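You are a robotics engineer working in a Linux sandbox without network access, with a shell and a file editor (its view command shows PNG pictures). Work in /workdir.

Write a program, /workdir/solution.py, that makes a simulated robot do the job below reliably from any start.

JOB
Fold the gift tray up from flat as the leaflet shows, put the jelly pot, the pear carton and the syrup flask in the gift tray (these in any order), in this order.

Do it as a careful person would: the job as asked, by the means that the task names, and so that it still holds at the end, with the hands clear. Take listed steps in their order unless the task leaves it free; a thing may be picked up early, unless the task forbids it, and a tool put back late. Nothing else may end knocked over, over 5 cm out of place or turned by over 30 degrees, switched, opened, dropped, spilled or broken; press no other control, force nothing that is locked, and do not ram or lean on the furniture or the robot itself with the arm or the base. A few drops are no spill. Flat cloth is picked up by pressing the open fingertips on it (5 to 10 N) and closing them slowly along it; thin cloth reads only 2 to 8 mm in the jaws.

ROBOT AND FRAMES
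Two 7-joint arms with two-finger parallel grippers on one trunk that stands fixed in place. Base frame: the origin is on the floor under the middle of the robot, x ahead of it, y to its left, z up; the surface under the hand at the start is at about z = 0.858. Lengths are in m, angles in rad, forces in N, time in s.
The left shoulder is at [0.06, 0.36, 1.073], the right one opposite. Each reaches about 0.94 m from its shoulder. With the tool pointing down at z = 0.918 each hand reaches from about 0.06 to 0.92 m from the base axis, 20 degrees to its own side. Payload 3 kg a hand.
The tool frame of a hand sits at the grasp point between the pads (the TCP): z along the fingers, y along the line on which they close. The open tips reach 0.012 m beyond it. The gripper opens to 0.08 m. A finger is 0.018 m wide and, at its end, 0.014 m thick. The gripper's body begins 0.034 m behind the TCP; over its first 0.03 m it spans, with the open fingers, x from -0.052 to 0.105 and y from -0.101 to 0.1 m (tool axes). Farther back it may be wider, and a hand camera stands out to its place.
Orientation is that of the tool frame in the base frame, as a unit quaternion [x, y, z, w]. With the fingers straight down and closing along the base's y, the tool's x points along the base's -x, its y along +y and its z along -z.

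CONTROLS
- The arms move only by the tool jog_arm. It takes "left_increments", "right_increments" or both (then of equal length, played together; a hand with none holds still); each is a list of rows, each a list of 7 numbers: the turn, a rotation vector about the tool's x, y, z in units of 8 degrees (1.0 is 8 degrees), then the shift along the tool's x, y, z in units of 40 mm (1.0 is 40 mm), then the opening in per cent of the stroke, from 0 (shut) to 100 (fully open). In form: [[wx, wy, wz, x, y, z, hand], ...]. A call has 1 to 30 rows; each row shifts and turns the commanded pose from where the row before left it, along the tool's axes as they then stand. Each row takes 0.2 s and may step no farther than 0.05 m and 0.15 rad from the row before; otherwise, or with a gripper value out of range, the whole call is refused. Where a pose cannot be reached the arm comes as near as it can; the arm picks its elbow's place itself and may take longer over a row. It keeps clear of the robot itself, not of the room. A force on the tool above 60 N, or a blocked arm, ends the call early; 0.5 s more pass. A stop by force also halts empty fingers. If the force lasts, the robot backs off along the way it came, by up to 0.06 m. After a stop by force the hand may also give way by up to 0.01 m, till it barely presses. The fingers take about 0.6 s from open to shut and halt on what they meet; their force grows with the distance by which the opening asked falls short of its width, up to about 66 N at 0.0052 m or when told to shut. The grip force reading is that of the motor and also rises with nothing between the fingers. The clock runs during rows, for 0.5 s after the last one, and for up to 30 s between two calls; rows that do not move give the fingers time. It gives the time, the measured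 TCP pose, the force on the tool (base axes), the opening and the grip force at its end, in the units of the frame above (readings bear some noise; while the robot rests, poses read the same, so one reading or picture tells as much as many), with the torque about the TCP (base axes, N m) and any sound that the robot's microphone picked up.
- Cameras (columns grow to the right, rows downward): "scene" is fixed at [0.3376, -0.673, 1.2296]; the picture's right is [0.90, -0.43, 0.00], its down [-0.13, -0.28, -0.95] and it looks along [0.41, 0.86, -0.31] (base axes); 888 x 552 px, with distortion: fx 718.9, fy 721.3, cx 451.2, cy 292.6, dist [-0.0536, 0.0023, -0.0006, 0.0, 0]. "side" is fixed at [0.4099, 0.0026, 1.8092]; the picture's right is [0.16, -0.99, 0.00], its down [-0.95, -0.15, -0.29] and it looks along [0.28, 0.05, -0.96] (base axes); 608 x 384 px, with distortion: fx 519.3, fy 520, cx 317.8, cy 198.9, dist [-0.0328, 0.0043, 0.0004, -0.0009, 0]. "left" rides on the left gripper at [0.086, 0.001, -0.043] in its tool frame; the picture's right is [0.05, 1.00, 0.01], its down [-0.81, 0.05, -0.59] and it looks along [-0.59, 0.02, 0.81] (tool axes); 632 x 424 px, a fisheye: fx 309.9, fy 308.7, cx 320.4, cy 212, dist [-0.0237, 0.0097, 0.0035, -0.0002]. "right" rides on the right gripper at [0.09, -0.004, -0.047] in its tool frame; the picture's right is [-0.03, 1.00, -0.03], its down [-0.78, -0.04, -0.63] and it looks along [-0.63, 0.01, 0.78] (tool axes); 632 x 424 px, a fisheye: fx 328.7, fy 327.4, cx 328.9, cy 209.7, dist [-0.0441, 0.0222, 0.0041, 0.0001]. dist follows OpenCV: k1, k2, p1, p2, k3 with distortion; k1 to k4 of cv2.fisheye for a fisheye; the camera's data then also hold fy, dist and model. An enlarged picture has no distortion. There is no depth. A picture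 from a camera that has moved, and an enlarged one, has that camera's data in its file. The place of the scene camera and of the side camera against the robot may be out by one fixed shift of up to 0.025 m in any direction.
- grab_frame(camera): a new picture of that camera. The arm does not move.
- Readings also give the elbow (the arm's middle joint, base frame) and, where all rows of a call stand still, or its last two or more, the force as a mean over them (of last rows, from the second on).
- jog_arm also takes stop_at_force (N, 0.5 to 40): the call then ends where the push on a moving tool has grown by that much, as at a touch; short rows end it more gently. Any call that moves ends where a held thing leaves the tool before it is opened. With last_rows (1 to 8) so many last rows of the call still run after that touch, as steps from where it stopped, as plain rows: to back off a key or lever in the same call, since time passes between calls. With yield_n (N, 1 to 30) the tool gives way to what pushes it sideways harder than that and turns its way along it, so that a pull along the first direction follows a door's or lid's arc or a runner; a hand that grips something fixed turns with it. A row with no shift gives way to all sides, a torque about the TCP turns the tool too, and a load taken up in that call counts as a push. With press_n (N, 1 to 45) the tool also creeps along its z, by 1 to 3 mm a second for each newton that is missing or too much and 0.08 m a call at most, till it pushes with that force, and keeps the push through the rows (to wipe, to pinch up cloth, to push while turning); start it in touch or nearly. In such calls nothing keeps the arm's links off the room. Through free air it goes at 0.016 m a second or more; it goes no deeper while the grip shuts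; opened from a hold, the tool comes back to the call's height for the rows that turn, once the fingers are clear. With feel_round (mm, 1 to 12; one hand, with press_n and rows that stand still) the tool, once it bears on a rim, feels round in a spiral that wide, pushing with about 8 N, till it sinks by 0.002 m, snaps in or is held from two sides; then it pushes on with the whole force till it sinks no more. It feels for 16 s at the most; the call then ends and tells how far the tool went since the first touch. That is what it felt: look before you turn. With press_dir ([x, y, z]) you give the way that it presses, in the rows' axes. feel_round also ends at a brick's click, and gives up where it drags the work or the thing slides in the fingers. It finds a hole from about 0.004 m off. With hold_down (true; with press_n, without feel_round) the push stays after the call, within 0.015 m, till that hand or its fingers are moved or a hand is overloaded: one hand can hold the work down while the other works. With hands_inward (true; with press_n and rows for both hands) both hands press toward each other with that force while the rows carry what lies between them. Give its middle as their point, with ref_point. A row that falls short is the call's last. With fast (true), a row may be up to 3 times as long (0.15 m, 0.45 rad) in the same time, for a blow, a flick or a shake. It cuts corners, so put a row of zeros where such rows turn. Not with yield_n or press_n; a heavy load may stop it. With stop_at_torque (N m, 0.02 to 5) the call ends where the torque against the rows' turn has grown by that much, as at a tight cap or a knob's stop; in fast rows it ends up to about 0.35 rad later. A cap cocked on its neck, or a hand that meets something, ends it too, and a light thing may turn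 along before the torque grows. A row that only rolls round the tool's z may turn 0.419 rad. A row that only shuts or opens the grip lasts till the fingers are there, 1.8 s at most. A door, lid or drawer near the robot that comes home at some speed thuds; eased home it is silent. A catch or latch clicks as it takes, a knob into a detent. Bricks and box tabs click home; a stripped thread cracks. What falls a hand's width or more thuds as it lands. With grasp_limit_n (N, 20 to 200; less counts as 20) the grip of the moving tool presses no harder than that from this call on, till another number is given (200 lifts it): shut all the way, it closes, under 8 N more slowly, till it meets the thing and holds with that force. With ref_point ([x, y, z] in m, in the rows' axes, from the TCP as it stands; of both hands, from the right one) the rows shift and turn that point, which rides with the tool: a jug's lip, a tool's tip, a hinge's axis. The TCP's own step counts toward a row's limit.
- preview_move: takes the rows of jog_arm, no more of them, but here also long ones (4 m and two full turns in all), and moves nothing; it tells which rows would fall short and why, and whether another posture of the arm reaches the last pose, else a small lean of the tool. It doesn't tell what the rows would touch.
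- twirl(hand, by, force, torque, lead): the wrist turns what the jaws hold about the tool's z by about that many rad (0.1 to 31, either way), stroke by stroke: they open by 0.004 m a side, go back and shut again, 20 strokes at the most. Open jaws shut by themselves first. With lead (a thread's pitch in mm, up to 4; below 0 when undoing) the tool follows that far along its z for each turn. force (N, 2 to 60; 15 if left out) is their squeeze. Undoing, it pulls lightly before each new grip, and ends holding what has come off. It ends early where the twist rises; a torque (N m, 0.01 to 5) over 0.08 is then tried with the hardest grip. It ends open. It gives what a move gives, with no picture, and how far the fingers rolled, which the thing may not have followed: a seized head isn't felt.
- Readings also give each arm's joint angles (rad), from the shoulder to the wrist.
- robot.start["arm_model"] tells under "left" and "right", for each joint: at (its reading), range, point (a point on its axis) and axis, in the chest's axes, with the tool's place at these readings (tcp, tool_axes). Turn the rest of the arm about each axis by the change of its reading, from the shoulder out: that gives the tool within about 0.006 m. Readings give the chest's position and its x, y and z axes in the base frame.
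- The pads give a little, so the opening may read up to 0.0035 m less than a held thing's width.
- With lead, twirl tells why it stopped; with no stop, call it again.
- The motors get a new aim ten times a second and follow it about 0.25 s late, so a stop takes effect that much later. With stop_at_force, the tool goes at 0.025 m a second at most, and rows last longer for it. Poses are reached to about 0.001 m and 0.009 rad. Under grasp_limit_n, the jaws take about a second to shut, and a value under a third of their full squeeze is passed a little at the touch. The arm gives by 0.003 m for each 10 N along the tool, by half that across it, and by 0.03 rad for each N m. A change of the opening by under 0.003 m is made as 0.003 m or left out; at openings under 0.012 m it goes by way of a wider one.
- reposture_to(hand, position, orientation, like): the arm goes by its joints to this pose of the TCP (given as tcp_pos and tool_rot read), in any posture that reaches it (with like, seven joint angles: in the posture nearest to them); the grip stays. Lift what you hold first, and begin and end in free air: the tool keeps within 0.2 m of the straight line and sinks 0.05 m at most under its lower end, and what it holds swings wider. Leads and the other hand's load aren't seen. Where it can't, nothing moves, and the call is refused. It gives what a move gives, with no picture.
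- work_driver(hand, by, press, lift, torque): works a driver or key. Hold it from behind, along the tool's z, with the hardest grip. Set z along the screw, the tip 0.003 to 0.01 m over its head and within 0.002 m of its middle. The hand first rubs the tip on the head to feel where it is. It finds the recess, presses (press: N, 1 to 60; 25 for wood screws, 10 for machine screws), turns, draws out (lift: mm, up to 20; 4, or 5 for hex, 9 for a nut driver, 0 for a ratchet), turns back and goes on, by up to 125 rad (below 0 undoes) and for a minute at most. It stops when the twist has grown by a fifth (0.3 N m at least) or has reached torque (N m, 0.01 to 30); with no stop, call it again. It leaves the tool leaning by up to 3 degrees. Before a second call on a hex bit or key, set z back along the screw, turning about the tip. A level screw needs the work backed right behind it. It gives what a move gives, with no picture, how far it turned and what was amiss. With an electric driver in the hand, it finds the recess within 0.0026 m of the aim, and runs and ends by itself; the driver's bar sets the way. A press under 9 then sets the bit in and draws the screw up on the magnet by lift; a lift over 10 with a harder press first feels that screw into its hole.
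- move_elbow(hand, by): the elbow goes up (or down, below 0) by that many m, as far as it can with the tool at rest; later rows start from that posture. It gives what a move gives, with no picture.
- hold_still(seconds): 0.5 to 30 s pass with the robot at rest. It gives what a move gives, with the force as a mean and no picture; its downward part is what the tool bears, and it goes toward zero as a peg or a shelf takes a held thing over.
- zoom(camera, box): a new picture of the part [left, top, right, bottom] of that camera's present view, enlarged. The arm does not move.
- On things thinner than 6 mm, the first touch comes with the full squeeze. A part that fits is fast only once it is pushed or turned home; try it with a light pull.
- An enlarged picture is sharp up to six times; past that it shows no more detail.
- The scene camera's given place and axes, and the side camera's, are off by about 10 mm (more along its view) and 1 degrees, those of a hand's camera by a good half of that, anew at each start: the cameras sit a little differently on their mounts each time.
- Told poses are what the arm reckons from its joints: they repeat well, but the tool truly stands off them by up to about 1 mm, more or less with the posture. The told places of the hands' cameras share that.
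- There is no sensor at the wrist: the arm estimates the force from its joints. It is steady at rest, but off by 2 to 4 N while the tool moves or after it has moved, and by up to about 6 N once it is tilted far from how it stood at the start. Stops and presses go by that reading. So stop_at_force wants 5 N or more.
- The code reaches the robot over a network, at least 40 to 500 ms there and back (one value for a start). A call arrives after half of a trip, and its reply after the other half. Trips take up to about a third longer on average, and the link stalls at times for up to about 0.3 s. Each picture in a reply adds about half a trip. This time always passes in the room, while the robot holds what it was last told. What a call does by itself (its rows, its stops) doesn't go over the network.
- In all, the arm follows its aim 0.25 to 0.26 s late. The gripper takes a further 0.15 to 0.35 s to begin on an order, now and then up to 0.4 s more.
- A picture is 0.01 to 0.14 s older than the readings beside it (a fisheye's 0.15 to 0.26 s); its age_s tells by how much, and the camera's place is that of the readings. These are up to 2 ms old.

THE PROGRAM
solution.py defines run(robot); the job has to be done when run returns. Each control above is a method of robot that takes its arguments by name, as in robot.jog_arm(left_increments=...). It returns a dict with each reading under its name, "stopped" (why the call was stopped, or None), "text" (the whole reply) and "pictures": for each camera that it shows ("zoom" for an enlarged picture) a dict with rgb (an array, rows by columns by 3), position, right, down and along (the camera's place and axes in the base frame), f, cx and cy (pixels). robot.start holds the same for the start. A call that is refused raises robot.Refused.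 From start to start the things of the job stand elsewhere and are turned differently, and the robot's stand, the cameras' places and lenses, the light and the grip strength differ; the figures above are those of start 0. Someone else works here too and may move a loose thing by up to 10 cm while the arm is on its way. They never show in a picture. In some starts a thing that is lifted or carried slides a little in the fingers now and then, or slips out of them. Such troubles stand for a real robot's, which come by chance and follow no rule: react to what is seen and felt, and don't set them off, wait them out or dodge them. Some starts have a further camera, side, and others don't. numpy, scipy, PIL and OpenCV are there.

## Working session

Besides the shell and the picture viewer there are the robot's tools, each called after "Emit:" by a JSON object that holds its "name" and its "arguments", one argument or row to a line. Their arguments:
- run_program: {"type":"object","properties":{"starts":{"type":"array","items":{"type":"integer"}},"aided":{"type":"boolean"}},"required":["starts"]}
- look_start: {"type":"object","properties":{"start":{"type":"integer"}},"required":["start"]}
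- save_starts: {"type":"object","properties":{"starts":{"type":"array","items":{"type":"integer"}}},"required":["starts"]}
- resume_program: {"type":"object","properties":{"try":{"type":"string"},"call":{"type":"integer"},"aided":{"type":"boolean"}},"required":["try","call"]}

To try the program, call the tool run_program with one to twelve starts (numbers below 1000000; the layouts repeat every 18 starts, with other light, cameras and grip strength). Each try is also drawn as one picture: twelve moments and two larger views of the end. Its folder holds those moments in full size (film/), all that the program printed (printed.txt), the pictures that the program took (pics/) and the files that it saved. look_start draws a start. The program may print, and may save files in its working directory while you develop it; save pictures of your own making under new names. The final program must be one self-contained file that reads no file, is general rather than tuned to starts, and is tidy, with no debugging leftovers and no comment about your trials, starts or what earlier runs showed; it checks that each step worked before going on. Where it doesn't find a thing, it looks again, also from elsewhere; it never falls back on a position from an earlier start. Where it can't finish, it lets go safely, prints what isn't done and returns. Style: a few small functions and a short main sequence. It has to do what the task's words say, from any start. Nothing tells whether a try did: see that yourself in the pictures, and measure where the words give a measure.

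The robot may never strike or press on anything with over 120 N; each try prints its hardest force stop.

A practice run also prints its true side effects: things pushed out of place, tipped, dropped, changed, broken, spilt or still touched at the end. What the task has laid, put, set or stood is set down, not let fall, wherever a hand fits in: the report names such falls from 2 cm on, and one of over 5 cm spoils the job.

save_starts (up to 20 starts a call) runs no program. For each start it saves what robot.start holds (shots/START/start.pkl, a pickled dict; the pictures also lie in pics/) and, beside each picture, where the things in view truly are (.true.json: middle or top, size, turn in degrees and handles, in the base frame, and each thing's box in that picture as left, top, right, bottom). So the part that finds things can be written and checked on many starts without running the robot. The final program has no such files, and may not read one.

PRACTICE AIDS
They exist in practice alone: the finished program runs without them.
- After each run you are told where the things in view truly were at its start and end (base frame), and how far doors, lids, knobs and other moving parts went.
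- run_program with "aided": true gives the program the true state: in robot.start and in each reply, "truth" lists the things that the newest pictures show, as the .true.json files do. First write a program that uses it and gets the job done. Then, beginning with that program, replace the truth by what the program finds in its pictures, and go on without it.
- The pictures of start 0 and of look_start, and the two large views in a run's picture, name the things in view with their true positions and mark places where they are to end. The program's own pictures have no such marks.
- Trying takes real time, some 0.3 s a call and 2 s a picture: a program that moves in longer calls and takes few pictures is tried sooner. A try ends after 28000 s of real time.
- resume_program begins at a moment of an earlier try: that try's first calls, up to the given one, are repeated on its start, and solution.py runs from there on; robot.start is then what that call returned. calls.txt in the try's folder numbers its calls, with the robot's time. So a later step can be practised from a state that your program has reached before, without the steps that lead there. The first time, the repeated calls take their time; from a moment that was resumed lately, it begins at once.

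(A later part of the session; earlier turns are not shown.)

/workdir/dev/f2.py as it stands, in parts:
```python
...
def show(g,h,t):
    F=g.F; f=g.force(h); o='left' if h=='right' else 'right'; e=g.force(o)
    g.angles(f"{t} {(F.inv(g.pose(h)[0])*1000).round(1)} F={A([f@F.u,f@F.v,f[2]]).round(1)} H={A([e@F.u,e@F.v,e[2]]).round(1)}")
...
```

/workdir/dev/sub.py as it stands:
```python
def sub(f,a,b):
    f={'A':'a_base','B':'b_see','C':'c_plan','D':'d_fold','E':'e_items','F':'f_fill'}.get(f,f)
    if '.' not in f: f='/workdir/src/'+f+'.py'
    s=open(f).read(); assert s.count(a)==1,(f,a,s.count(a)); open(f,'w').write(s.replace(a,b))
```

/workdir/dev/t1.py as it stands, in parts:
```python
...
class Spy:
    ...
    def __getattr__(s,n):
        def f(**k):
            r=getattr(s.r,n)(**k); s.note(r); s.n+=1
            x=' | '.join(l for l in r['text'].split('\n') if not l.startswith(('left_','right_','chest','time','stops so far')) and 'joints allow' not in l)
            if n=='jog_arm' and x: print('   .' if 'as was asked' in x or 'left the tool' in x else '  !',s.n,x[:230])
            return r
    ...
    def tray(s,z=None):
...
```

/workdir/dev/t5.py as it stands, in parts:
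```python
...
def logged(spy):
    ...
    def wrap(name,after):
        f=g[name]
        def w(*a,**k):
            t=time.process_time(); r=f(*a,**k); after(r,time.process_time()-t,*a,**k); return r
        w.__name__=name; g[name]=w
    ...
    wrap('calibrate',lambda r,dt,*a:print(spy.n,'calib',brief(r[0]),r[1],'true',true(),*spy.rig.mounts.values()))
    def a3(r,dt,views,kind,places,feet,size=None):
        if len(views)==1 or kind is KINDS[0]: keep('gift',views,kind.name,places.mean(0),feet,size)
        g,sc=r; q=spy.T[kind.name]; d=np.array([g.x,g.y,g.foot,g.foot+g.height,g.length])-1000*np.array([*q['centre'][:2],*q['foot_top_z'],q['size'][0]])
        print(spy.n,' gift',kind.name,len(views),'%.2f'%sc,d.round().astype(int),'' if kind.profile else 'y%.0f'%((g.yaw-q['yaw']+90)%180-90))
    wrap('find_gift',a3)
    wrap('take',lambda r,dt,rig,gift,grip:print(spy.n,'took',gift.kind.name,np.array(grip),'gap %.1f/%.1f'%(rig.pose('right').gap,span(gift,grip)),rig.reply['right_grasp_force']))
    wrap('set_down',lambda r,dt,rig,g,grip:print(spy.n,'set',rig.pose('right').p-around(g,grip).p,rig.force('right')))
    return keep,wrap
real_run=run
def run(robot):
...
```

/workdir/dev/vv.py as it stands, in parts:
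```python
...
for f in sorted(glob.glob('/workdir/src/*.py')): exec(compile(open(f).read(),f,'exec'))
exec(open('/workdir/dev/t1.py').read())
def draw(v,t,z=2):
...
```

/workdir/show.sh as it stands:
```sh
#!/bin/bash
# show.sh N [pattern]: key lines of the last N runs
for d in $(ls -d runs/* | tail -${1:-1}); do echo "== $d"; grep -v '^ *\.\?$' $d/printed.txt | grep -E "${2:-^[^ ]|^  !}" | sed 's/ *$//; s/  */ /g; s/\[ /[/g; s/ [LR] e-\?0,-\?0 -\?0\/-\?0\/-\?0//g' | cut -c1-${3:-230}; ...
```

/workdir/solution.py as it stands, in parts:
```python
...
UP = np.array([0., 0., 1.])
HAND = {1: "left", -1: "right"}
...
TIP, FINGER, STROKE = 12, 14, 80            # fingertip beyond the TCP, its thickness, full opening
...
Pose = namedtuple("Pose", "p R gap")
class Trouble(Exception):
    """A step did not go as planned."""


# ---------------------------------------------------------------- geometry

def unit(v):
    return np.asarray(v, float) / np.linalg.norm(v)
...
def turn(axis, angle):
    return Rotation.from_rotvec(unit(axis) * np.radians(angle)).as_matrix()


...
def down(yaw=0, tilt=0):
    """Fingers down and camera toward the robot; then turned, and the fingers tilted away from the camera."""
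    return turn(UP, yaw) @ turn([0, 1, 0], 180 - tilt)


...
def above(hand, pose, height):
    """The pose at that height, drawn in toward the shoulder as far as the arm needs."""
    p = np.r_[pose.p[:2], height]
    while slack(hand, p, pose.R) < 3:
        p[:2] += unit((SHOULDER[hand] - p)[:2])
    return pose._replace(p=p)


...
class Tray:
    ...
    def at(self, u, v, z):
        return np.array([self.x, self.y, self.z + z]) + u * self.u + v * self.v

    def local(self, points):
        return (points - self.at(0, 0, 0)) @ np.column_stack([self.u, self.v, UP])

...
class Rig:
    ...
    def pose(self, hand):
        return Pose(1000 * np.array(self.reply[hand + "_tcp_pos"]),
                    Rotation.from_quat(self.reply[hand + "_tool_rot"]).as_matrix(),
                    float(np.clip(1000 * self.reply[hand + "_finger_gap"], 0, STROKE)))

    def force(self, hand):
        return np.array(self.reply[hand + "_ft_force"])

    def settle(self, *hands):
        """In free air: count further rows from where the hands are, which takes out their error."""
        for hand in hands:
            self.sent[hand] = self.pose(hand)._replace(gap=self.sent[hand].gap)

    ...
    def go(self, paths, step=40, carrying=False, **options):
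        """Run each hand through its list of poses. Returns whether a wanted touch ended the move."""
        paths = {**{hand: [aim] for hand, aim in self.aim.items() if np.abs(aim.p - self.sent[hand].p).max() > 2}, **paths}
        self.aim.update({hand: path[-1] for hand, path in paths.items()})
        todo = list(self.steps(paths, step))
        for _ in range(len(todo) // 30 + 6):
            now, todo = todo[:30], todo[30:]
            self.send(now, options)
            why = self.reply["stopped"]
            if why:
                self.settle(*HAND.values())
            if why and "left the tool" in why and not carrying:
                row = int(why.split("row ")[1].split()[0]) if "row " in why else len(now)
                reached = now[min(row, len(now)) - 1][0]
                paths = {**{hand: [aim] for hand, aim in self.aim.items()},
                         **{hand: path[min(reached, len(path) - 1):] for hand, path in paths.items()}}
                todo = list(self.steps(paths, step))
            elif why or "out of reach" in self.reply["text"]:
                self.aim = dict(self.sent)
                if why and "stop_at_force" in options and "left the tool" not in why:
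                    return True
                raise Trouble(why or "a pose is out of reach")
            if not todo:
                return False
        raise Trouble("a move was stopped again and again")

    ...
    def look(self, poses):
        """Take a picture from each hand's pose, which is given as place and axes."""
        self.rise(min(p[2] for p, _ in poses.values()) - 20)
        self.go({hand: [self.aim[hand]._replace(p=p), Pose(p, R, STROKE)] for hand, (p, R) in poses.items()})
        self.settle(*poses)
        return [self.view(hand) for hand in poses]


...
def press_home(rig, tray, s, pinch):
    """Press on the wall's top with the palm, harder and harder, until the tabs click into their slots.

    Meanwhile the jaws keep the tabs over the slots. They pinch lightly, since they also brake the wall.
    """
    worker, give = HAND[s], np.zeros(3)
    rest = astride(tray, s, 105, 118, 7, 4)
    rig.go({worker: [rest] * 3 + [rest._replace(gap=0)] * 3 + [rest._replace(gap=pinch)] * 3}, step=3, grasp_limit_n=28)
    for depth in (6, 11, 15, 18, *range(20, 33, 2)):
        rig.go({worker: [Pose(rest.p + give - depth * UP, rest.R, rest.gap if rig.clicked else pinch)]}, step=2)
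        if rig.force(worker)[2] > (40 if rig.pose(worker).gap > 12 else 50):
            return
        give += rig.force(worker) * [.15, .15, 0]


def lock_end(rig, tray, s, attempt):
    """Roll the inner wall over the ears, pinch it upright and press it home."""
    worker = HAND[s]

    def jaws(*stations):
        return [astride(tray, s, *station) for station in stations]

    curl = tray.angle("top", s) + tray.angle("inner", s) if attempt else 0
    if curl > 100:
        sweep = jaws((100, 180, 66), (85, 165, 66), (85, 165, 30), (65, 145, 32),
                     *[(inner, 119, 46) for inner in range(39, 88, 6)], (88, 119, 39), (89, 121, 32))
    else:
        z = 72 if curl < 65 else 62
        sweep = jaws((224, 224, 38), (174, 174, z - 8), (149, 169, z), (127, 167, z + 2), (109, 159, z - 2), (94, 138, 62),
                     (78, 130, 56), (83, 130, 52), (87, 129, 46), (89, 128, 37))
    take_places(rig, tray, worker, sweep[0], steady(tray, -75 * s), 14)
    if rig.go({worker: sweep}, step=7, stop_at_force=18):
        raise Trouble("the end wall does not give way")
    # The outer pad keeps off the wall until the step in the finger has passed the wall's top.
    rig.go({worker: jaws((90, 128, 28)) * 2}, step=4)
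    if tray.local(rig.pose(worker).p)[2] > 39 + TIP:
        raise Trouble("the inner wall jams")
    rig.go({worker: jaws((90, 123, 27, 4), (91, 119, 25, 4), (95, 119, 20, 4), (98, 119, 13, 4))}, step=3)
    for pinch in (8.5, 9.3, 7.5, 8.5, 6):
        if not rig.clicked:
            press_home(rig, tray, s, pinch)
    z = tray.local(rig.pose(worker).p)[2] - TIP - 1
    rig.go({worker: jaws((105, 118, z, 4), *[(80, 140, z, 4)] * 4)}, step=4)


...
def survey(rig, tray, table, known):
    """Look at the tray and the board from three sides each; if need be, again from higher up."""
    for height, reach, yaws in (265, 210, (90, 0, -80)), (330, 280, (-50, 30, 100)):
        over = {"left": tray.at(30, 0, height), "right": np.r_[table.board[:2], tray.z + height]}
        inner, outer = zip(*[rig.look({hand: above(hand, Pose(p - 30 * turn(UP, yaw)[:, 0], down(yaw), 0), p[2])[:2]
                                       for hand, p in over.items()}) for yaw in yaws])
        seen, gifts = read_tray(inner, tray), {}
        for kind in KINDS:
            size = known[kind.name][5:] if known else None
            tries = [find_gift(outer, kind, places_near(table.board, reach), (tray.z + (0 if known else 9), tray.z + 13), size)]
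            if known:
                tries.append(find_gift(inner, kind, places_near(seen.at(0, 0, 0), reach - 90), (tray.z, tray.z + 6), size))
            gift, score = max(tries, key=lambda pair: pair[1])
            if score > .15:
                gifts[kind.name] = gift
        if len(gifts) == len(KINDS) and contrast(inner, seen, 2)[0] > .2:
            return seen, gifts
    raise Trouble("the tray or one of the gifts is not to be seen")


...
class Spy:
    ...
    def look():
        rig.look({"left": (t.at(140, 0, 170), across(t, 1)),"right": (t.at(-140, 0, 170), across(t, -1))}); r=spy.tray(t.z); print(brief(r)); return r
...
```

```bash
cd /workdir && python3 - <<'EOF'
exec(open('/workdir/dev/sub.py').read())
sub('D','''[rest] * 3 + [rest._replace(gap=0)] * 3 + [rest._replace(gap=pinch)] * 3}, step=3, grasp_limit_n=28)''','''[rest] * 3 + [rest._replace(gap=pinch)] * 4}, step=3)''')
sub('D','''*[(inner, 119, 46) for inner in range(39, 88, 6)], (88, 119, 39), (89, 121, 32))''','''*[(inner, 119, 46) for inner in range(39, 82, 6)], (84, 116, 45), (88, 116, 39), (89, 117, 32))''')
sub('D','step=7, stop_at_force=18)','step=7, stop_at_force=22)')
sub('F','''    for height, reach, yaws in (265, 210, (90, 0, -80)), (330, 280, (-50, 30, 100)):
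        over = {"left": tray.at(30, 0, height), "right": np.r_[table.board[:2], tray.z + height]}
        inner, outer = zip(*[rig.look({hand: above(hand, Pose(p - 30 * turn(UP, yaw)[:, 0], down(yaw), 0), p[2])[:2]
                                       for hand, p in over.items()}) for yaw in yaws])
''','''    def over(hand, point, yaw):
        return above(hand, Pose(point - 30 * turn(UP, yaw)[:, 0], down(yaw), 0), tray.z + height)[:2]

    for height, reach, yaws in (265, 210, (90, 0, -80)), (330, 280, (-50, 30, 100)):
        inner, outer = zip(*[rig.look({"left": over("left", tray.at(30, 0, 0), .75 * yaw - 35),
                                       "right": over("right", table.board, yaw)}) for yaw in yaws])
''')
sub('A','''        self.go({hand: [self.aim[hand]._replace(p=p), Pose(p, R, STROKE)] for hand, (p, R) in poses.items()})
        self.settle(*poses)
''','''        with suppress(OutOfReach):
            self.go({hand: [self.aim[hand]._replace(p=p), Pose(p, R, STROKE)] for hand, (p, R) in poses.items()})
        self.settle(*poses)
''')
sub('A','''Take a picture from each hand's pose, which is given as place and axes.''','''Take a picture from each hand's pose, given as place and axes, or from as near to it as it gets.''')
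sub('A','''    """A step did not go as planned."""
''','''    """A step did not go as planned."""


class OutOfReach(Trouble):
    """An arm fell short of a pose."""
''')
sub('A','''                raise Trouble(why or "a pose is out of reach")''','''                raise Trouble(why) if why else OutOfReach("a pose is out of reach")''')
sub('dev/t5.py',"    return keep,wrap\n","""    wrap('press_home',lambda r,dt,rig,t,s,p:print(spy.n,'press',p,rig.clicked,rig.force(HAND[s]),'z%.1f'%(t.local(rig.pose(HAND[s]).p)[2]-TIP),'g%.1f'%rig.pose(HAND[s]).gap,rig.reply[HAND[s]+'_grasp_force']))
    return keep,wrap
""")
sub('dev/t1.py',"s.n,x[:230])","s.n,x[:230],*([max(r['left_ft_force'][2],0),r['right_ft_force'][2]] if 'click' in x else []))")
EOF
grep -h 'joint 2, 7' runs/086_start[134]/printed.txt | cut -c1-260
cat src/*.py dev/t1.py dev/t5.py > solution.py; python3 -c "import solution"
cat > brief.sh <<'EOF'
#!/bin/bash
./show.sh $1 '^[^ ]|^  !' ${2:-150} | python3 -c "
import sys,re
out=[];sc={}
def flush():
    global sc
    if sc: print('   ',' | '.join(k+' '+','.join(v) for k,v in sc.items()))
    sc={}
for l in sys.stdin:
    l=l.rstrip(); w=l.split()
    if len(w)>2 and w[1]=='gift':
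        e=[int(x) for x in re.search(r'\[(.*)\]',l)[1].split()]; d=max(abs(e[0]),abs(e[1]))
        sc.setdefault(w[3],[]).append(('('+w[5][1:]+')') if d>25 else w[5][1:]+('' if d<=3 and abs(e[3])<=5 else str(e))); continue
    flush()
    if len(w)>1 and w[1] in('find','slid','calib','survey'): continue
    if len(w)>2 and w[2]=='err':
        e=max(abs(float(x)) for x in re.search(r'\[(.*?)\]',l)[1].split()); print(w[0],w[1][:6]+('' if e<1.8 else '!%.1f'%e),end='; '); continue
    l=l.replace('heard: click, click','CLICK').replace('(the readings are from after the stop)','').replace('out of reach, approached as far as the arm can','OOR').replace('; the commanded pose is now the measured one','')
    print(l,end='; ' if len(w)>1 and (w[1] in ('took','recheck','place') or 'CLICK' in l) else '\n')
flush()
"
EOF
chmod +x brief.sh
```

```text
  ! 164 left hand out of reach, approached as far as the arm can: row 5 (row 5: joint 2, 7 at its end (1 is at the shoulder); short by 0.001 m and 0.087 rad)
  ! 165 left hand out of reach, approached as far as the arm can: row 4 (row 4: joint 2, 7 at its end (1 is at the shoulder); short by 0.001 m and 0.052 rad)
  ! 182 left hand out of reach, approached as far as the arm can: row 5 (row 5: joint 2, 7 at its end (1 is at the shoulder); short by 0.0 m and 0.14 rad)
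```

Emit:
{"name": "run_program", "arguments": {
  "starts": [4,1,0,3],
  "aided": true
}}

```text
start 4: the program ran to its end; ended at 487 s after 177 calls; force stops 1, the hardest at 60 N; side effects: none; picture: runs/089_start4/film.png
truly, at the start (base frame, m): gift tray middle [0.735, 0.206, 0.857], turned 65.0 degrees; jelly pot middle [0.551, -0.071, 0.899], turned -104.0 degrees; gift tray inside top [0.732, 0.208, 0.859], turned 65.0 degrees; pear carton middle [0.633, -0.087, 0.912], turned -139.0 degrees; syrup flask middle [0.704, -0.12, 0.931], turned -46.0 degrees; hazelnut cup middle [0.58, -0.33, 0.893], turned -176.0 degrees; gift tray right board middle [0.627, -0.096, 0.862], turned -106.0 degrees; gift tray back wall middle [0.653, 0.244, 0.857], turned to 0.0 degrees (shut 90.0, open 0.0); gift tray right back ear middle [0.713, 0.37, 0.857], turned to 0.0 degrees (shut 90.0, open 0.0); juice glass middle [0.744, 0.541, 0.898], turned 78.0 degrees; gift tray right outer wall middle [0.794, 0.331, 0.857], turned to 0.0 degrees (shut 90.0, open 0.0); gift tray right wall top middle [0.805, 0.355, 0.857], turned to 0.0 degrees (shut 90.0, open 0.0); gift tray left back ear middle [0.596, 0.118, 0.857], turned to 0.0 degrees (shut 90.0, open 0.0); gift tray right inner wall middle [0.816, 0.38, 0.857], turned to 0.0 degrees (shut 90.0, open 0.0); oat cup middle [0.598, -0.469, 0.893], turned -160.0 degrees; gift tray left inner wall middle [0.654, 0.032, 0.857], turned to 0.0 degrees (shut 90.0, open 0.0)
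truly, at the end (base frame, m): gift tray middle [0.549, 0.314, 0.857], turned 77.0 degrees; jelly pot middle [0.551, -0.071, 0.899], turned -104.0 degrees; gift tray inside top [0.546, 0.315, 0.859], turned 77.0 degrees; pear carton middle [0.633, -0.087, 0.912], turned -139.0 degrees; syrup flask middle [0.704, -0.12, 0.931], turned -46.0 degrees; gift tray left inner wall middle [0.518, 0.181, 0.913], turned to 75.8 degrees (shut 90.0, open 0.0); gift tray right wall top middle [0.575, 0.421, 0.905], turned to 90.2 degrees (shut 90.0, open 0.0); gift tray left wall top middle [0.514, 0.167, 0.893], turned to 12.9 degrees (shut 90.0, open 0.0); gift tray right outer wall middle [0.576, 0.424, 0.881], turned to 89.4 degrees (shut 90.0, open 0.0); gift tray right inner wall middle [0.574, 0.417, 0.882], turned to 89.0 degrees (shut 90.0, open 0.0); gift tray left back ear middle [0.486, 0.213, 0.881], turned to 84.4 degrees (shut 90.0, open 0.0); gift tray left front ear middle [0.56, 0.195, 0.881], turned to 84.4 degrees (shut 90.0, open 0.0); gift tray right back ear middle [0.538, 0.43, 0.881], turned to 89.5 degrees (shut 90.0, open 0.0); gift tray right front ear middle [0.612, 0.412, 0.881], turned to 89.5 degrees (shut 90.0, open 0.0); gift tray left outer wall middle [0.519, 0.186, 0.874], turned to 42.7 degrees (shut 90.0, open 0.0); gift tray back wall middle [0.484, 0.329, 0.881], turned to 88.0 degrees (shut 90.0, open 0.0)
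truly, parts that move: gift tray back wall turns from 90 (shut) to 0 (open) degrees: 0 at the start, -0.1 to 153.3 on the way, 88 at the end; gift tray right back ear turns from 90 (shut) to 0 (open) degrees: 0 at the start, -50.3 to 154.9 on the way, 89.5 at the end; gift tray right outer wall turns from 90 (shut) to 0 (open) degrees: 0 at the start, 0 to 90.6 on the way, 89.4 at the end; gift tray right wall top turns from 90 (shut) to 0 (open) degrees: 0 at the start, -1.3 to 91.9 on the way, 90.2 at the end; gift tray left back ear turns from 90 (shut) to 0 (open) degrees: 0 at the start, -50.3 to 155.2 on the way, 84.4 at the end; gift tray right inner wall turns from 90 (shut) to 0 (open) degrees: 0 at the start, 0 to 125.2 on the way, 89 at the end; gift tray left inner wall turns from 90 (shut) to 0 (open) degrees: 0 at the start, 0 to 137.5 on the way, 75.8 at the end; gift tray left wall top turns from 90 (shut) to 0 (open) degrees: 0 at the start, 0 to 27 on the way, 12.9 at the end
                                                                                                                                                                                                                                                                                                                                                                                                                                                                                                                                                                                                                                                                                                                                                                                                                                                                                                                                                                                                                                                                                                                                                                                                                                                                                                                                                                                                                                              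                                                                                                                                                                                                                                                                                                                                                                                                                                                                                                                                                                                                                                                                                                                                                                                                                                                                                                                                                                                                                                                                                                                                                    .

start 1: the program ran to its end; ended at 534 s after 224 calls; force stops 1, the hardest at 62 N; side effects: none; picture: runs/089_start1/film.png
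truly, at the start (base frame, m): gift tray middle [0.554, 0.249, 0.868], turned -74.0 degrees; jelly pot middle [0.554, -0.076, 0.908], turned -97.0 degrees; gift tray inside top [0.558, 0.25, 0.87], turned -74.0 degrees; pear carton middle [0.638, -0.026, 0.921], turned -173.0 degrees; syrup flask middle [0.729, 0.008, 0.944], turned 94.0 degrees; gift tray left front ear middle [0.43, 0.358, 0.868], turned to 0.0 degrees (shut 90.0, open 0.0); gift tray left wall top middle [0.509, 0.407, 0.868], turned to 0.0 degrees (shut 90.0, open 0.0); gift tray left inner wall middle [0.502, 0.433, 0.868], turned to 0.0 degrees (shut 90.0, open 0.0); gift tray left outer wall middle [0.516, 0.381, 0.868], turned to 0.0 degrees (shut 90.0, open 0.0); juice glass middle [0.487, 0.592, 0.909], turned 101.0 degrees; gift tray left back ear middle [0.602, 0.407, 0.868], turned to 0.0 degrees (shut 90.0, open 0.0); gift tray front wall middle [0.467, 0.224, 0.868], turned to 0.0 degrees (shut 90.0, open 0.0); gift tray right board middle [0.642, -0.034, 0.873], turned -70.0 degrees; gift tray right inner wall middle [0.607, 0.064, 0.868], turned to 0.0 degrees (shut 90.0, open 0.0); gift tray back wall middle [0.641, 0.274, 0.868], turned to 0.0 degrees (shut 90.0, open 0.0); hazelnut cup middle [0.612, -0.24, 0.904], turned -112.0 degrees
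truly, at the end (base frame, m): gift tray middle [0.502, 0.182, 0.868], turned -100.0 degrees; jelly pot middle [0.492, 0.116, 0.899], turned -46.0 degrees; gift tray inside top [0.506, 0.181, 0.87], turned -100.0 degrees; pear carton middle [0.513, 0.238, 0.912], turned -99.0 degrees; syrup flask middle [0.49, 0.177, 0.935], turned 99.0 degrees; gift tray left wall top middle [0.52, 0.29, 0.916], turned to 89.6 degrees (shut 90.0, open 0.0); gift tray left inner wall middle [0.52, 0.286, 0.893], turned to 89.5 degrees (shut 90.0, open 0.0); gift tray left outer wall middle [0.521, 0.294, 0.892], turned to 89.4 degrees (shut 90.0, open 0.0); gift tray left front ear middle [0.484, 0.296, 0.891], turned to 89.6 degrees (shut 90.0, open 0.0); gift tray left back ear middle [0.557, 0.284, 0.891], turned to 89.6 degrees (shut 90.0, open 0.0); gift tray front wall middle [0.436, 0.193, 0.892], turned to 89.4 degrees (shut 90.0, open 0.0); gift tray back wall middle [0.568, 0.17, 0.892], turned to 89.4 degrees (shut 90.0, open 0.0); gift tray right board middle [0.642, -0.034, 0.873], turned -70.0 degrees; gift tray right wall top middle [0.484, 0.073, 0.916], turned to 89.5 degrees (shut 90.0, open 0.0); gift tray right back ear middle [0.521, 0.067, 0.891], turned to 89.6 degrees (shut 90.0, open 0.0); gift tray right inner wall middle [0.485, 0.077, 0.893], turned to 89.7 degrees (shut 90.0, open 0.0)
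truly, parts that move: gift tray left front ear turns from 90 (shut) to 0 (open) degrees: 0 at the start, -78.9 to 154.8 on the way, 89.6 at the end; gift tray left wall top turns from 90 (shut) to 0 (open) degrees: 0 at the start, 0 to 91.2 on the way, 89.6 at the end; gift tray left inner wall turns from 90 (shut) to 0 (open) degrees: 0 at the start, 0 to 132.2 on the way, 89.5 at the end; gift tray left outer wall turns from 90 (shut) to 0 (open) degrees: 0 at the start, -0.1 to 90.6 on the way, 89.4 at the end; gift tray left back ear turns from 90 (shut) to 0 (open) degrees: 0 at the start, -74.3 to 157.7 on the way, 89.6 at the end; gift tray front wall turns from 90 (shut) to 0 (open) degrees: 0 at the start, -0.1 to 161.7 on the way, 89.4 at the end; gift tray right inner wall turns from 90 (shut) to 0 (open) degrees: 0 at the start, 0 to 138.9 on the way, 89.7 at the end; gift tray back wall turns from 90 (shut) to 0 (open) degrees: 0 at the start, -0.1 to 159.5 on the way, 89.4 at the end
                                                                                                                                                                                                                                                                                                                                                                                                                                                                                                                                                                                                                                                                                                                                                                                                                                                                                                                                                                                                                                                                                                                                                                                                                                                                                                                                                                                                                                         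                                                                                                                                                                                                                                                                                                                                                                                                                                                                                                                                                                                                                                                                                                                                                                                                                                                                                                                                                                                                                                                                                                                                                         .

start 0: the program ran to its end; ended at 606 s after 235 calls; force stops 1, the hardest at 79 N; side effects: gt pears broken; picture: runs/089_start0/film.png
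truly, at the start (base frame, m): gift tray middle [0.638, 0.159, 0.859], turned -42.0 degrees; jelly pot middle [0.517, -0.149, 0.901], turned -99.0 degrees; gift tray inside top [0.641, 0.162, 0.861], turned -42.0 degrees; pear carton middle [0.591, -0.2, 0.915], turned 162.0 degrees; syrup flask middle [0.667, -0.227, 0.931], turned -177.0 degrees; gift tray left back ear middle [0.596, 0.319, 0.859], turned to 0.0 degrees (shut 90.0, open 0.0); gift tray left inner wall middle [0.497, 0.288, 0.859], turned to 0.0 degrees (shut 90.0, open 0.0); gift tray left wall top middle [0.517, 0.27, 0.859], turned to 0.0 degrees (shut 90.0, open 0.0); gift tray left outer wall middle [0.537, 0.252, 0.859], turned to 0.0 degrees (shut 90.0, open 0.0); gift tray right board middle [0.598, -0.188, 0.864], turned -113.0 degrees; hazelnut cup middle [0.559, -0.398, 0.896], turned -132.0 degrees; gift tray left front ear middle [0.475, 0.187, 0.859], turned to 0.0 degrees (shut 90.0, open 0.0); juice glass middle [0.688, 0.466, 0.901], turned 84.0 degrees; gift tray back wall middle [0.7, 0.226, 0.859], turned to 0.0 degrees (shut 90.0, open 0.0); gift tray front wall middle [0.577, 0.092, 0.859], turned to 0.0 degrees (shut 90.0, open 0.0); juice glass middle [0.699, 0.566, 0.901], turned 84.0 degrees
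truly, at the end (base frame, m): gift tray middle [0.5, 0.181, 0.859], turned -95.0 degrees; jelly pot middle [0.495, 0.116, 0.892], turned -43.0 degrees; gift tray inside top [0.504, 0.181, 0.861], turned -95.0 degrees; pear carton middle [0.516, 0.246, 0.906], turned 175.0 degrees; syrup flask middle [0.478, 0.183, 0.922], turned -151.0 degrees; gift tray left wall top middle [0.508, 0.291, 0.908], turned to 87.7 degrees (shut 90.0, open 0.0); gift tray left inner wall middle [0.508, 0.288, 0.884], turned to 91.5 degrees (shut 90.0, open 0.0); gift tray left outer wall middle [0.509, 0.295, 0.884], turned to 89.4 degrees (shut 90.0, open 0.0); gift tray left back ear middle [0.546, 0.288, 0.883], turned to 89.6 degrees (shut 90.0, open 0.0); gift tray left front ear middle [0.471, 0.294, 0.883], turned to 89.6 degrees (shut 90.0, open 0.0); gift tray back wall middle [0.566, 0.176, 0.884], turned to 89.4 degrees (shut 90.0, open 0.0); gift tray front wall middle [0.433, 0.187, 0.884], turned to 89.4 degrees (shut 90.0, open 0.0); gift tray right board middle [0.598, -0.188, 0.864], turned -113.0 degrees; gift tray right wall top middle [0.491, 0.072, 0.908], turned to 87.4 degrees (shut 90.0, open 0.0); gift tray right inner wall middle [0.491, 0.075, 0.884], turned to 91.8 degrees (shut 90.0, open 0.0); gift tray right outer wall middle [0.491, 0.068, 0.884], turned to 89.4 degrees (shut 90.0, open 0.0)
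truly, parts that move: gift tray left back ear turns from 90 (shut) to 0 (open) degrees: 0 at the start, -74.5 to 156.1 on the way, 89.6 at the end; gift tray left inner wall turns from 90 (shut) to 0 (open) degrees: 0 at the start, 0 to 128.2 on the way, 91.5 at the end; gift tray left wall top turns from 90 (shut) to 0 (open) degrees: 0 at the start, 0 to 90.9 on the way, 87.7 at the end; gift tray left outer wall turns from 90 (shut) to 0 (open) degrees: 0 at the start, -0.1 to 90.6 on the way, 89.4 at the end; gift tray left front ear turns from 90 (shut) to 0 (open) degrees: 0 at the start, -78.9 to 160.4 on the way, 89.6 at the end; gift tray back wall turns from 90 (shut) to 0 (open) degrees: 0 at the start, -0.1 to 159.6 on the way, 89.4 at the end; gift tray front wall turns from 90 (shut) to 0 (open) degrees: 0 at the start, -0.1 to 161.7 on the way, 89.4 at the end; gift tray right front ear turns from 90 (shut) to 0 (open) degrees: 0 at the start, -78.9 to 156.7 on the way, 89.6 at the end
                                                                                                                                                                                                                                                                                                                                                                                                                                                                                                                                                                                                                                                                                                                                                                                                                                                                                                                                                                                                                                                                                                                                                                                                                                                                                                                                                                                                                                      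                                                                                                                                                                                                                                                                                                                                                                                                                                                                                                                                                                                                                                                                                                                                                                                                                                                                                                                                                                                                                                                                                                                                                            .

start 3: the program ran to its end; ended at 552 s after 240 calls; force stops 0; side effects: none; picture: runs/089_start3/film.png
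truly, at the start (base frame, m): gift tray middle [0.634, 0.166, 0.858], turned -80.0 degrees; jelly pot middle [0.628, -0.174, 0.901], turned 179.0 degrees; gift tray inside top [0.638, 0.167, 0.859], turned -80.0 degrees; pear carton middle [0.712, -0.12, 0.908], turned 148.0 degrees; syrup flask middle [0.775, -0.095, 0.931], turned 19.0 degrees; gift tray left front ear middle [0.523, 0.289, 0.858], turned to 0.0 degrees (shut 90.0, open 0.0); gift tray right board middle [0.707, -0.125, 0.862], turned -63.0 degrees; gift tray left outer wall middle [0.611, 0.302, 0.858], turned to 0.0 degrees (shut 90.0, open 0.0); gift tray front wall middle [0.544, 0.151, 0.858], turned to 0.0 degrees (shut 90.0, open 0.0); gift tray left wall top middle [0.606, 0.329, 0.858], turned to 0.0 degrees (shut 90.0, open 0.0); gift tray left inner wall middle [0.602, 0.355, 0.858], turned to 0.0 degrees (shut 90.0, open 0.0); hazelnut cup middle [0.757, -0.289, 0.894], turned -94.0 degrees; gift tray right inner wall middle [0.666, -0.023, 0.858], turned to 0.0 degrees (shut 90.0, open 0.0); gift tray right wall top middle [0.661, 0.004, 0.858], turned to 0.0 degrees (shut 90.0, open 0.0); gift tray left back ear middle [0.699, 0.319, 0.858], turned to 0.0 degrees (shut 90.0, open 0.0); gift tray right front ear middle [0.569, 0.014, 0.858], turned to 0.0 degrees (shut 90.0, open 0.0)
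truly, at the end (base frame, m): gift tray middle [0.523, 0.186, 0.858], turned -102.0 degrees; jelly pot middle [0.51, 0.122, 0.893], turned -132.0 degrees; gift tray inside top [0.526, 0.186, 0.859], turned -102.0 degrees; pear carton middle [0.522, 0.185, 0.899], turned -102.0 degrees; syrup flask middle [0.559, 0.245, 0.923], turned 36.0 degrees; gift tray left wall top middle [0.545, 0.294, 0.906], turned to 90.5 degrees (shut 90.0, open 0.0); gift tray left inner wall middle [0.544, 0.291, 0.882], turned to 88.6 degrees (shut 90.0, open 0.0); gift tray left outer wall middle [0.545, 0.298, 0.882], turned to 89.4 degrees (shut 90.0, open 0.0); gift tray left front ear middle [0.508, 0.302, 0.881], turned to 89.6 degrees (shut 90.0, open 0.0); gift tray left back ear middle [0.581, 0.287, 0.881], turned to 89.6 degrees (shut 90.0, open 0.0); gift tray front wall middle [0.457, 0.2, 0.882], turned to 89.4 degrees (shut 90.0, open 0.0); gift tray back wall middle [0.588, 0.173, 0.882], turned to 89.4 degrees (shut 90.0, open 0.0); gift tray right board middle [0.707, -0.125, 0.862], turned -63.0 degrees; gift tray right wall top middle [0.5, 0.078, 0.906], turned to 88.4 degrees (shut 90.0, open 0.0); gift tray right inner wall middle [0.501, 0.082, 0.883], turned to 90.7 degrees (shut 90.0, open 0.0); gift tray right outer wall middle [0.5, 0.075, 0.882], turned to 89.4 degrees (shut 90.0, open 0.0)
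truly, parts that move: gift tray left front ear turns from 90 (shut) to 0 (open) degrees: 0 at the start, -78.9 to 157 on the way, 89.6 at the end; gift tray left outer wall turns from 90 (shut) to 0 (open) degrees: 0 at the start, -0.1 to 90.5 on the way, 89.4 at the end; gift tray front wall turns from 90 (shut) to 0 (open) degrees: 0 at the start, -0.1 to 161.5 on the way, 89.4 at the end; gift tray left wall top turns from 90 (shut) to 0 (open) degrees: 0 at the start, 0 to 92.1 on the way, 90.5 at the end; gift tray left inner wall turns from 90 (shut) to 0 (open) degrees: 0 at the start, 0 to 132.2 on the way, 88.6 at the end; gift tray right inner wall turns from 90 (shut) to 0 (open) degrees: 0 at the start, 0 to 134.5 on the way, 90.7 at the end; gift tray right wall top turns from 90 (shut) to 0 (open) degrees: 0 at the start, 0 to 89.7 on the way, 88.4 at the end; gift tray left back ear turns from 90 (shut) to 0 (open) degrees: 0 at the start, -74.7 to 156.3 on the way, 89.6 at the end
                                                                                                                                                                                                                                                                                                                                                                                                                                                                                                                                                                                                                                                                                                                                                                                                                                                                                                                                                                                                                                                                                                                                                                                                                                                                                                                                                                                                                                          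                                                                                                                                                                                                                                                                                                                                                                                                                                                                                                                                                                                                                                                                                                                                                                                                                                                                                                                                                                                                                                                                                                                                                        .
```

```bash
cd /workdir && ./brief.sh 4 200
```

```text
== runs/089_start0
10 place (490.0 240.0 -5.0 z860.0) w 0,0; 34 crease; 43 crease; 54 fold_w; 65 fold_w; 79 fold_e; 91 fold_e; 101 raise_;  ! 112 CLICK 49.6 24.7;  ! 113 stopped in row 2 (left hand): the force on the tool passed its limit at 79 N 
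lock_end broke off: stopped in row 2 (left hand): the force on the tool passed its limit at 79 N 
118 lock_e; 128 raise_; 145 press 8.5 False [0. -2. 50.1] z7.1 g9.4 13.6
 ! 146 CLICK 30.1 0.5; 154 press 9.3 True [-2.5 -2.2 41.2] z5.2 g12.6 0.1
159 lock_e; FOLDED 159
    pot .30 | carton .35 | flask .30
    carton .28
178 took pear carton [-18.5 0. 24. 26. ] gap 39.6/42.0 14.6;  ! 179 heard: crack
180 recheck -0.1 -1.9 c0.29; 183 set [0.6 0.4 -2.6] [0.8 -0.2 1.8]
    pot .29,(.17) | carton (.18),.32 | flask .30,(.09)
    pot .19
199 took jelly pot [30 0 24 26] gap 48.6/47.3 19.5; 201 recheck -0.3 -1.5 c0.34; 204 set [0.6 0.2 1.5] [1.6 1.5 0.9]
    pot (.09),.29 | carton (.18),.32 | flask .30,(.07)
    flask .28
220 took syrup flask [15 0 24 26] gap 23.8/23.4 19.7; 222 recheck -0.5 -1.7 c0.33; 225 set [0.3 0.6 0.2] [1. 0.3 2.4]
    pot (.10),.25 | carton (.18),.32 | flask (.10),.30
The tray is folded, and the three gifts stand in it.
== runs/089_start1
10 place (500.0 290.0 -10.0 z860.0) w 0,0; 34 crease; 43 crease; 54 fold_w; 66 fold_w; 80 fold_e; 92 fold_e; 102 raise_;  ! 111 CLICK 41.2 16.4;  ! 112 stopped in row 2 (left hand): the force on the tool passed its limit at 62 N 
lock_end broke off: stopped in row 2 (left hand): the force on the tool passed its limit at 62 N 
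117 lock_e; 127 raise_;  ! 141 CLICK 26.8 42.9; 142 press 8.5 True [0.2 -1.1 41.4] z4.6 g12.9 0.1
147 lock_e; FOLDED 147
    pot .32 | carton .36 | flask .32
    carton .30
167 took pear carton [6.6 0. 24. 26. ] gap 42.2/43.8 18.1; 169 recheck -2.2 -2.0 c0.30; 172 set [1.3 0.4 0.8] [1.6 -1.3 0.8]
    pot .32,(.12) | carton (.20),.35 | flask .32,(.10)
    pot .26
188 took jelly pot [30 0 24 26] gap 46.6/44.7 17.2; 190 recheck -2.1 -1.3 c0.31; 193 set [-0.2 -0.6 0.4] [2.2 -2.5 0.5]
    pot .28[2, -2, 7, 6, -1],.30 | carton (.20),.35 | flask .32,(.11)
    flask .27
209 took syrup flask [30 12 24 26] gap 23.8/23.1 18.5; 211 recheck -0.9 6.6 c0.26; 214 set [-0.3 -0.3 1.1] [-0.3 -2.3 2.9]
    pot .28,.27 | carton (.20),.33 | flask .18,.30
The tray is folded, and the three gifts stand in it.
== runs/089_start3
10 place (490.0 190.0 -10.0 z860.0) w 0,0; 34 crease; 43 crease; 54 fold_w; 66 fold_w; 80 fold_e; 92 fold_e; 102 raise_;  ! 110 CLICK 30.6 17.6; 112 press 8.5 True [-4.6 -1.5 47.4] z4.9 g13.7 0.1
117 lock_e; 127 raise_; 143 press 8.5 False [-2.4 -2.1 50.5] z7.2 g11.4 11.6
154 press 9.3 False [-3.2 -3.6 53.9] z7.1 g10.6 6.0
 ! 158 CLICK 31.2 28.2; 162 press 7.5 True [-1.6 -1.2 41. ] z5.1 g13.1 0.6
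167 lock_e!2.7; FOLDED 167
    pot .29 | carton .36 | flask .34
    flask .26
183 took syrup flask [15 12 24 26] gap 22.2/20.6 18.9; 185 recheck -0.9 -2.8 c0.30; 188 set [0.4 0.1 -1.2] [-0.3 1.1 -1.4]
    pot .30,(.13) | carton .35,(.19) | flask (.13),.29
    pot .23
204 took jelly pot [30 0 24 26] gap 43.9/42.9 18.4; 206 recheck -0.9 -3.1 c0.32; 209 set [-0. 0.9 -0. ] [-1.3 0.3 0.2]
    pot (.16),.28 | carton .35,(.22) | flask (.13),.28
    carton .30
225 took pear carton [-31.9 12. 24. 26. ] gap 42.2/43.0 18.8; 227 recheck -1.6 -2.6 c0.28; 230 set [-0.9 0.5 -2.6] [-0.1 1.3 -0.4]
    pot (.17),.26 | carton (.21),.33 | flask (.13),.30
The tray is folded, and the three gifts stand in it.
== runs/089_start4
10 place (500.0 310.0 -10.0 z860.0) w 0,0; 34 crease; 43 crease; 53 fold_w; 65 fold_w; 79 fold_e; 91 fold_e; 101 raise_; 111 raise_;  ! 123 CLICK 45.5 20.4; 124 press 8.5 True [-2.8 -0.9 47.5] z4.8 g12.8 0.1
129 lock_e; 139 raise_;  ! 145 stopped in row 3 (left hand): the force on the tool passed its limit at 60 N 
lock_end broke off: stopped in row 3 (left hand): the force on the tool passed its limit at 60 N 
150 lock_e; lock_end broke off: the end wall does not give way
158 lock_e; lock_end broke off: the inner wall jams
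167 lock_e; lock_end broke off: the end wall does not give way
175 lock_e; The tray is neither fully folded nor filled: an end wall does not lock.
```

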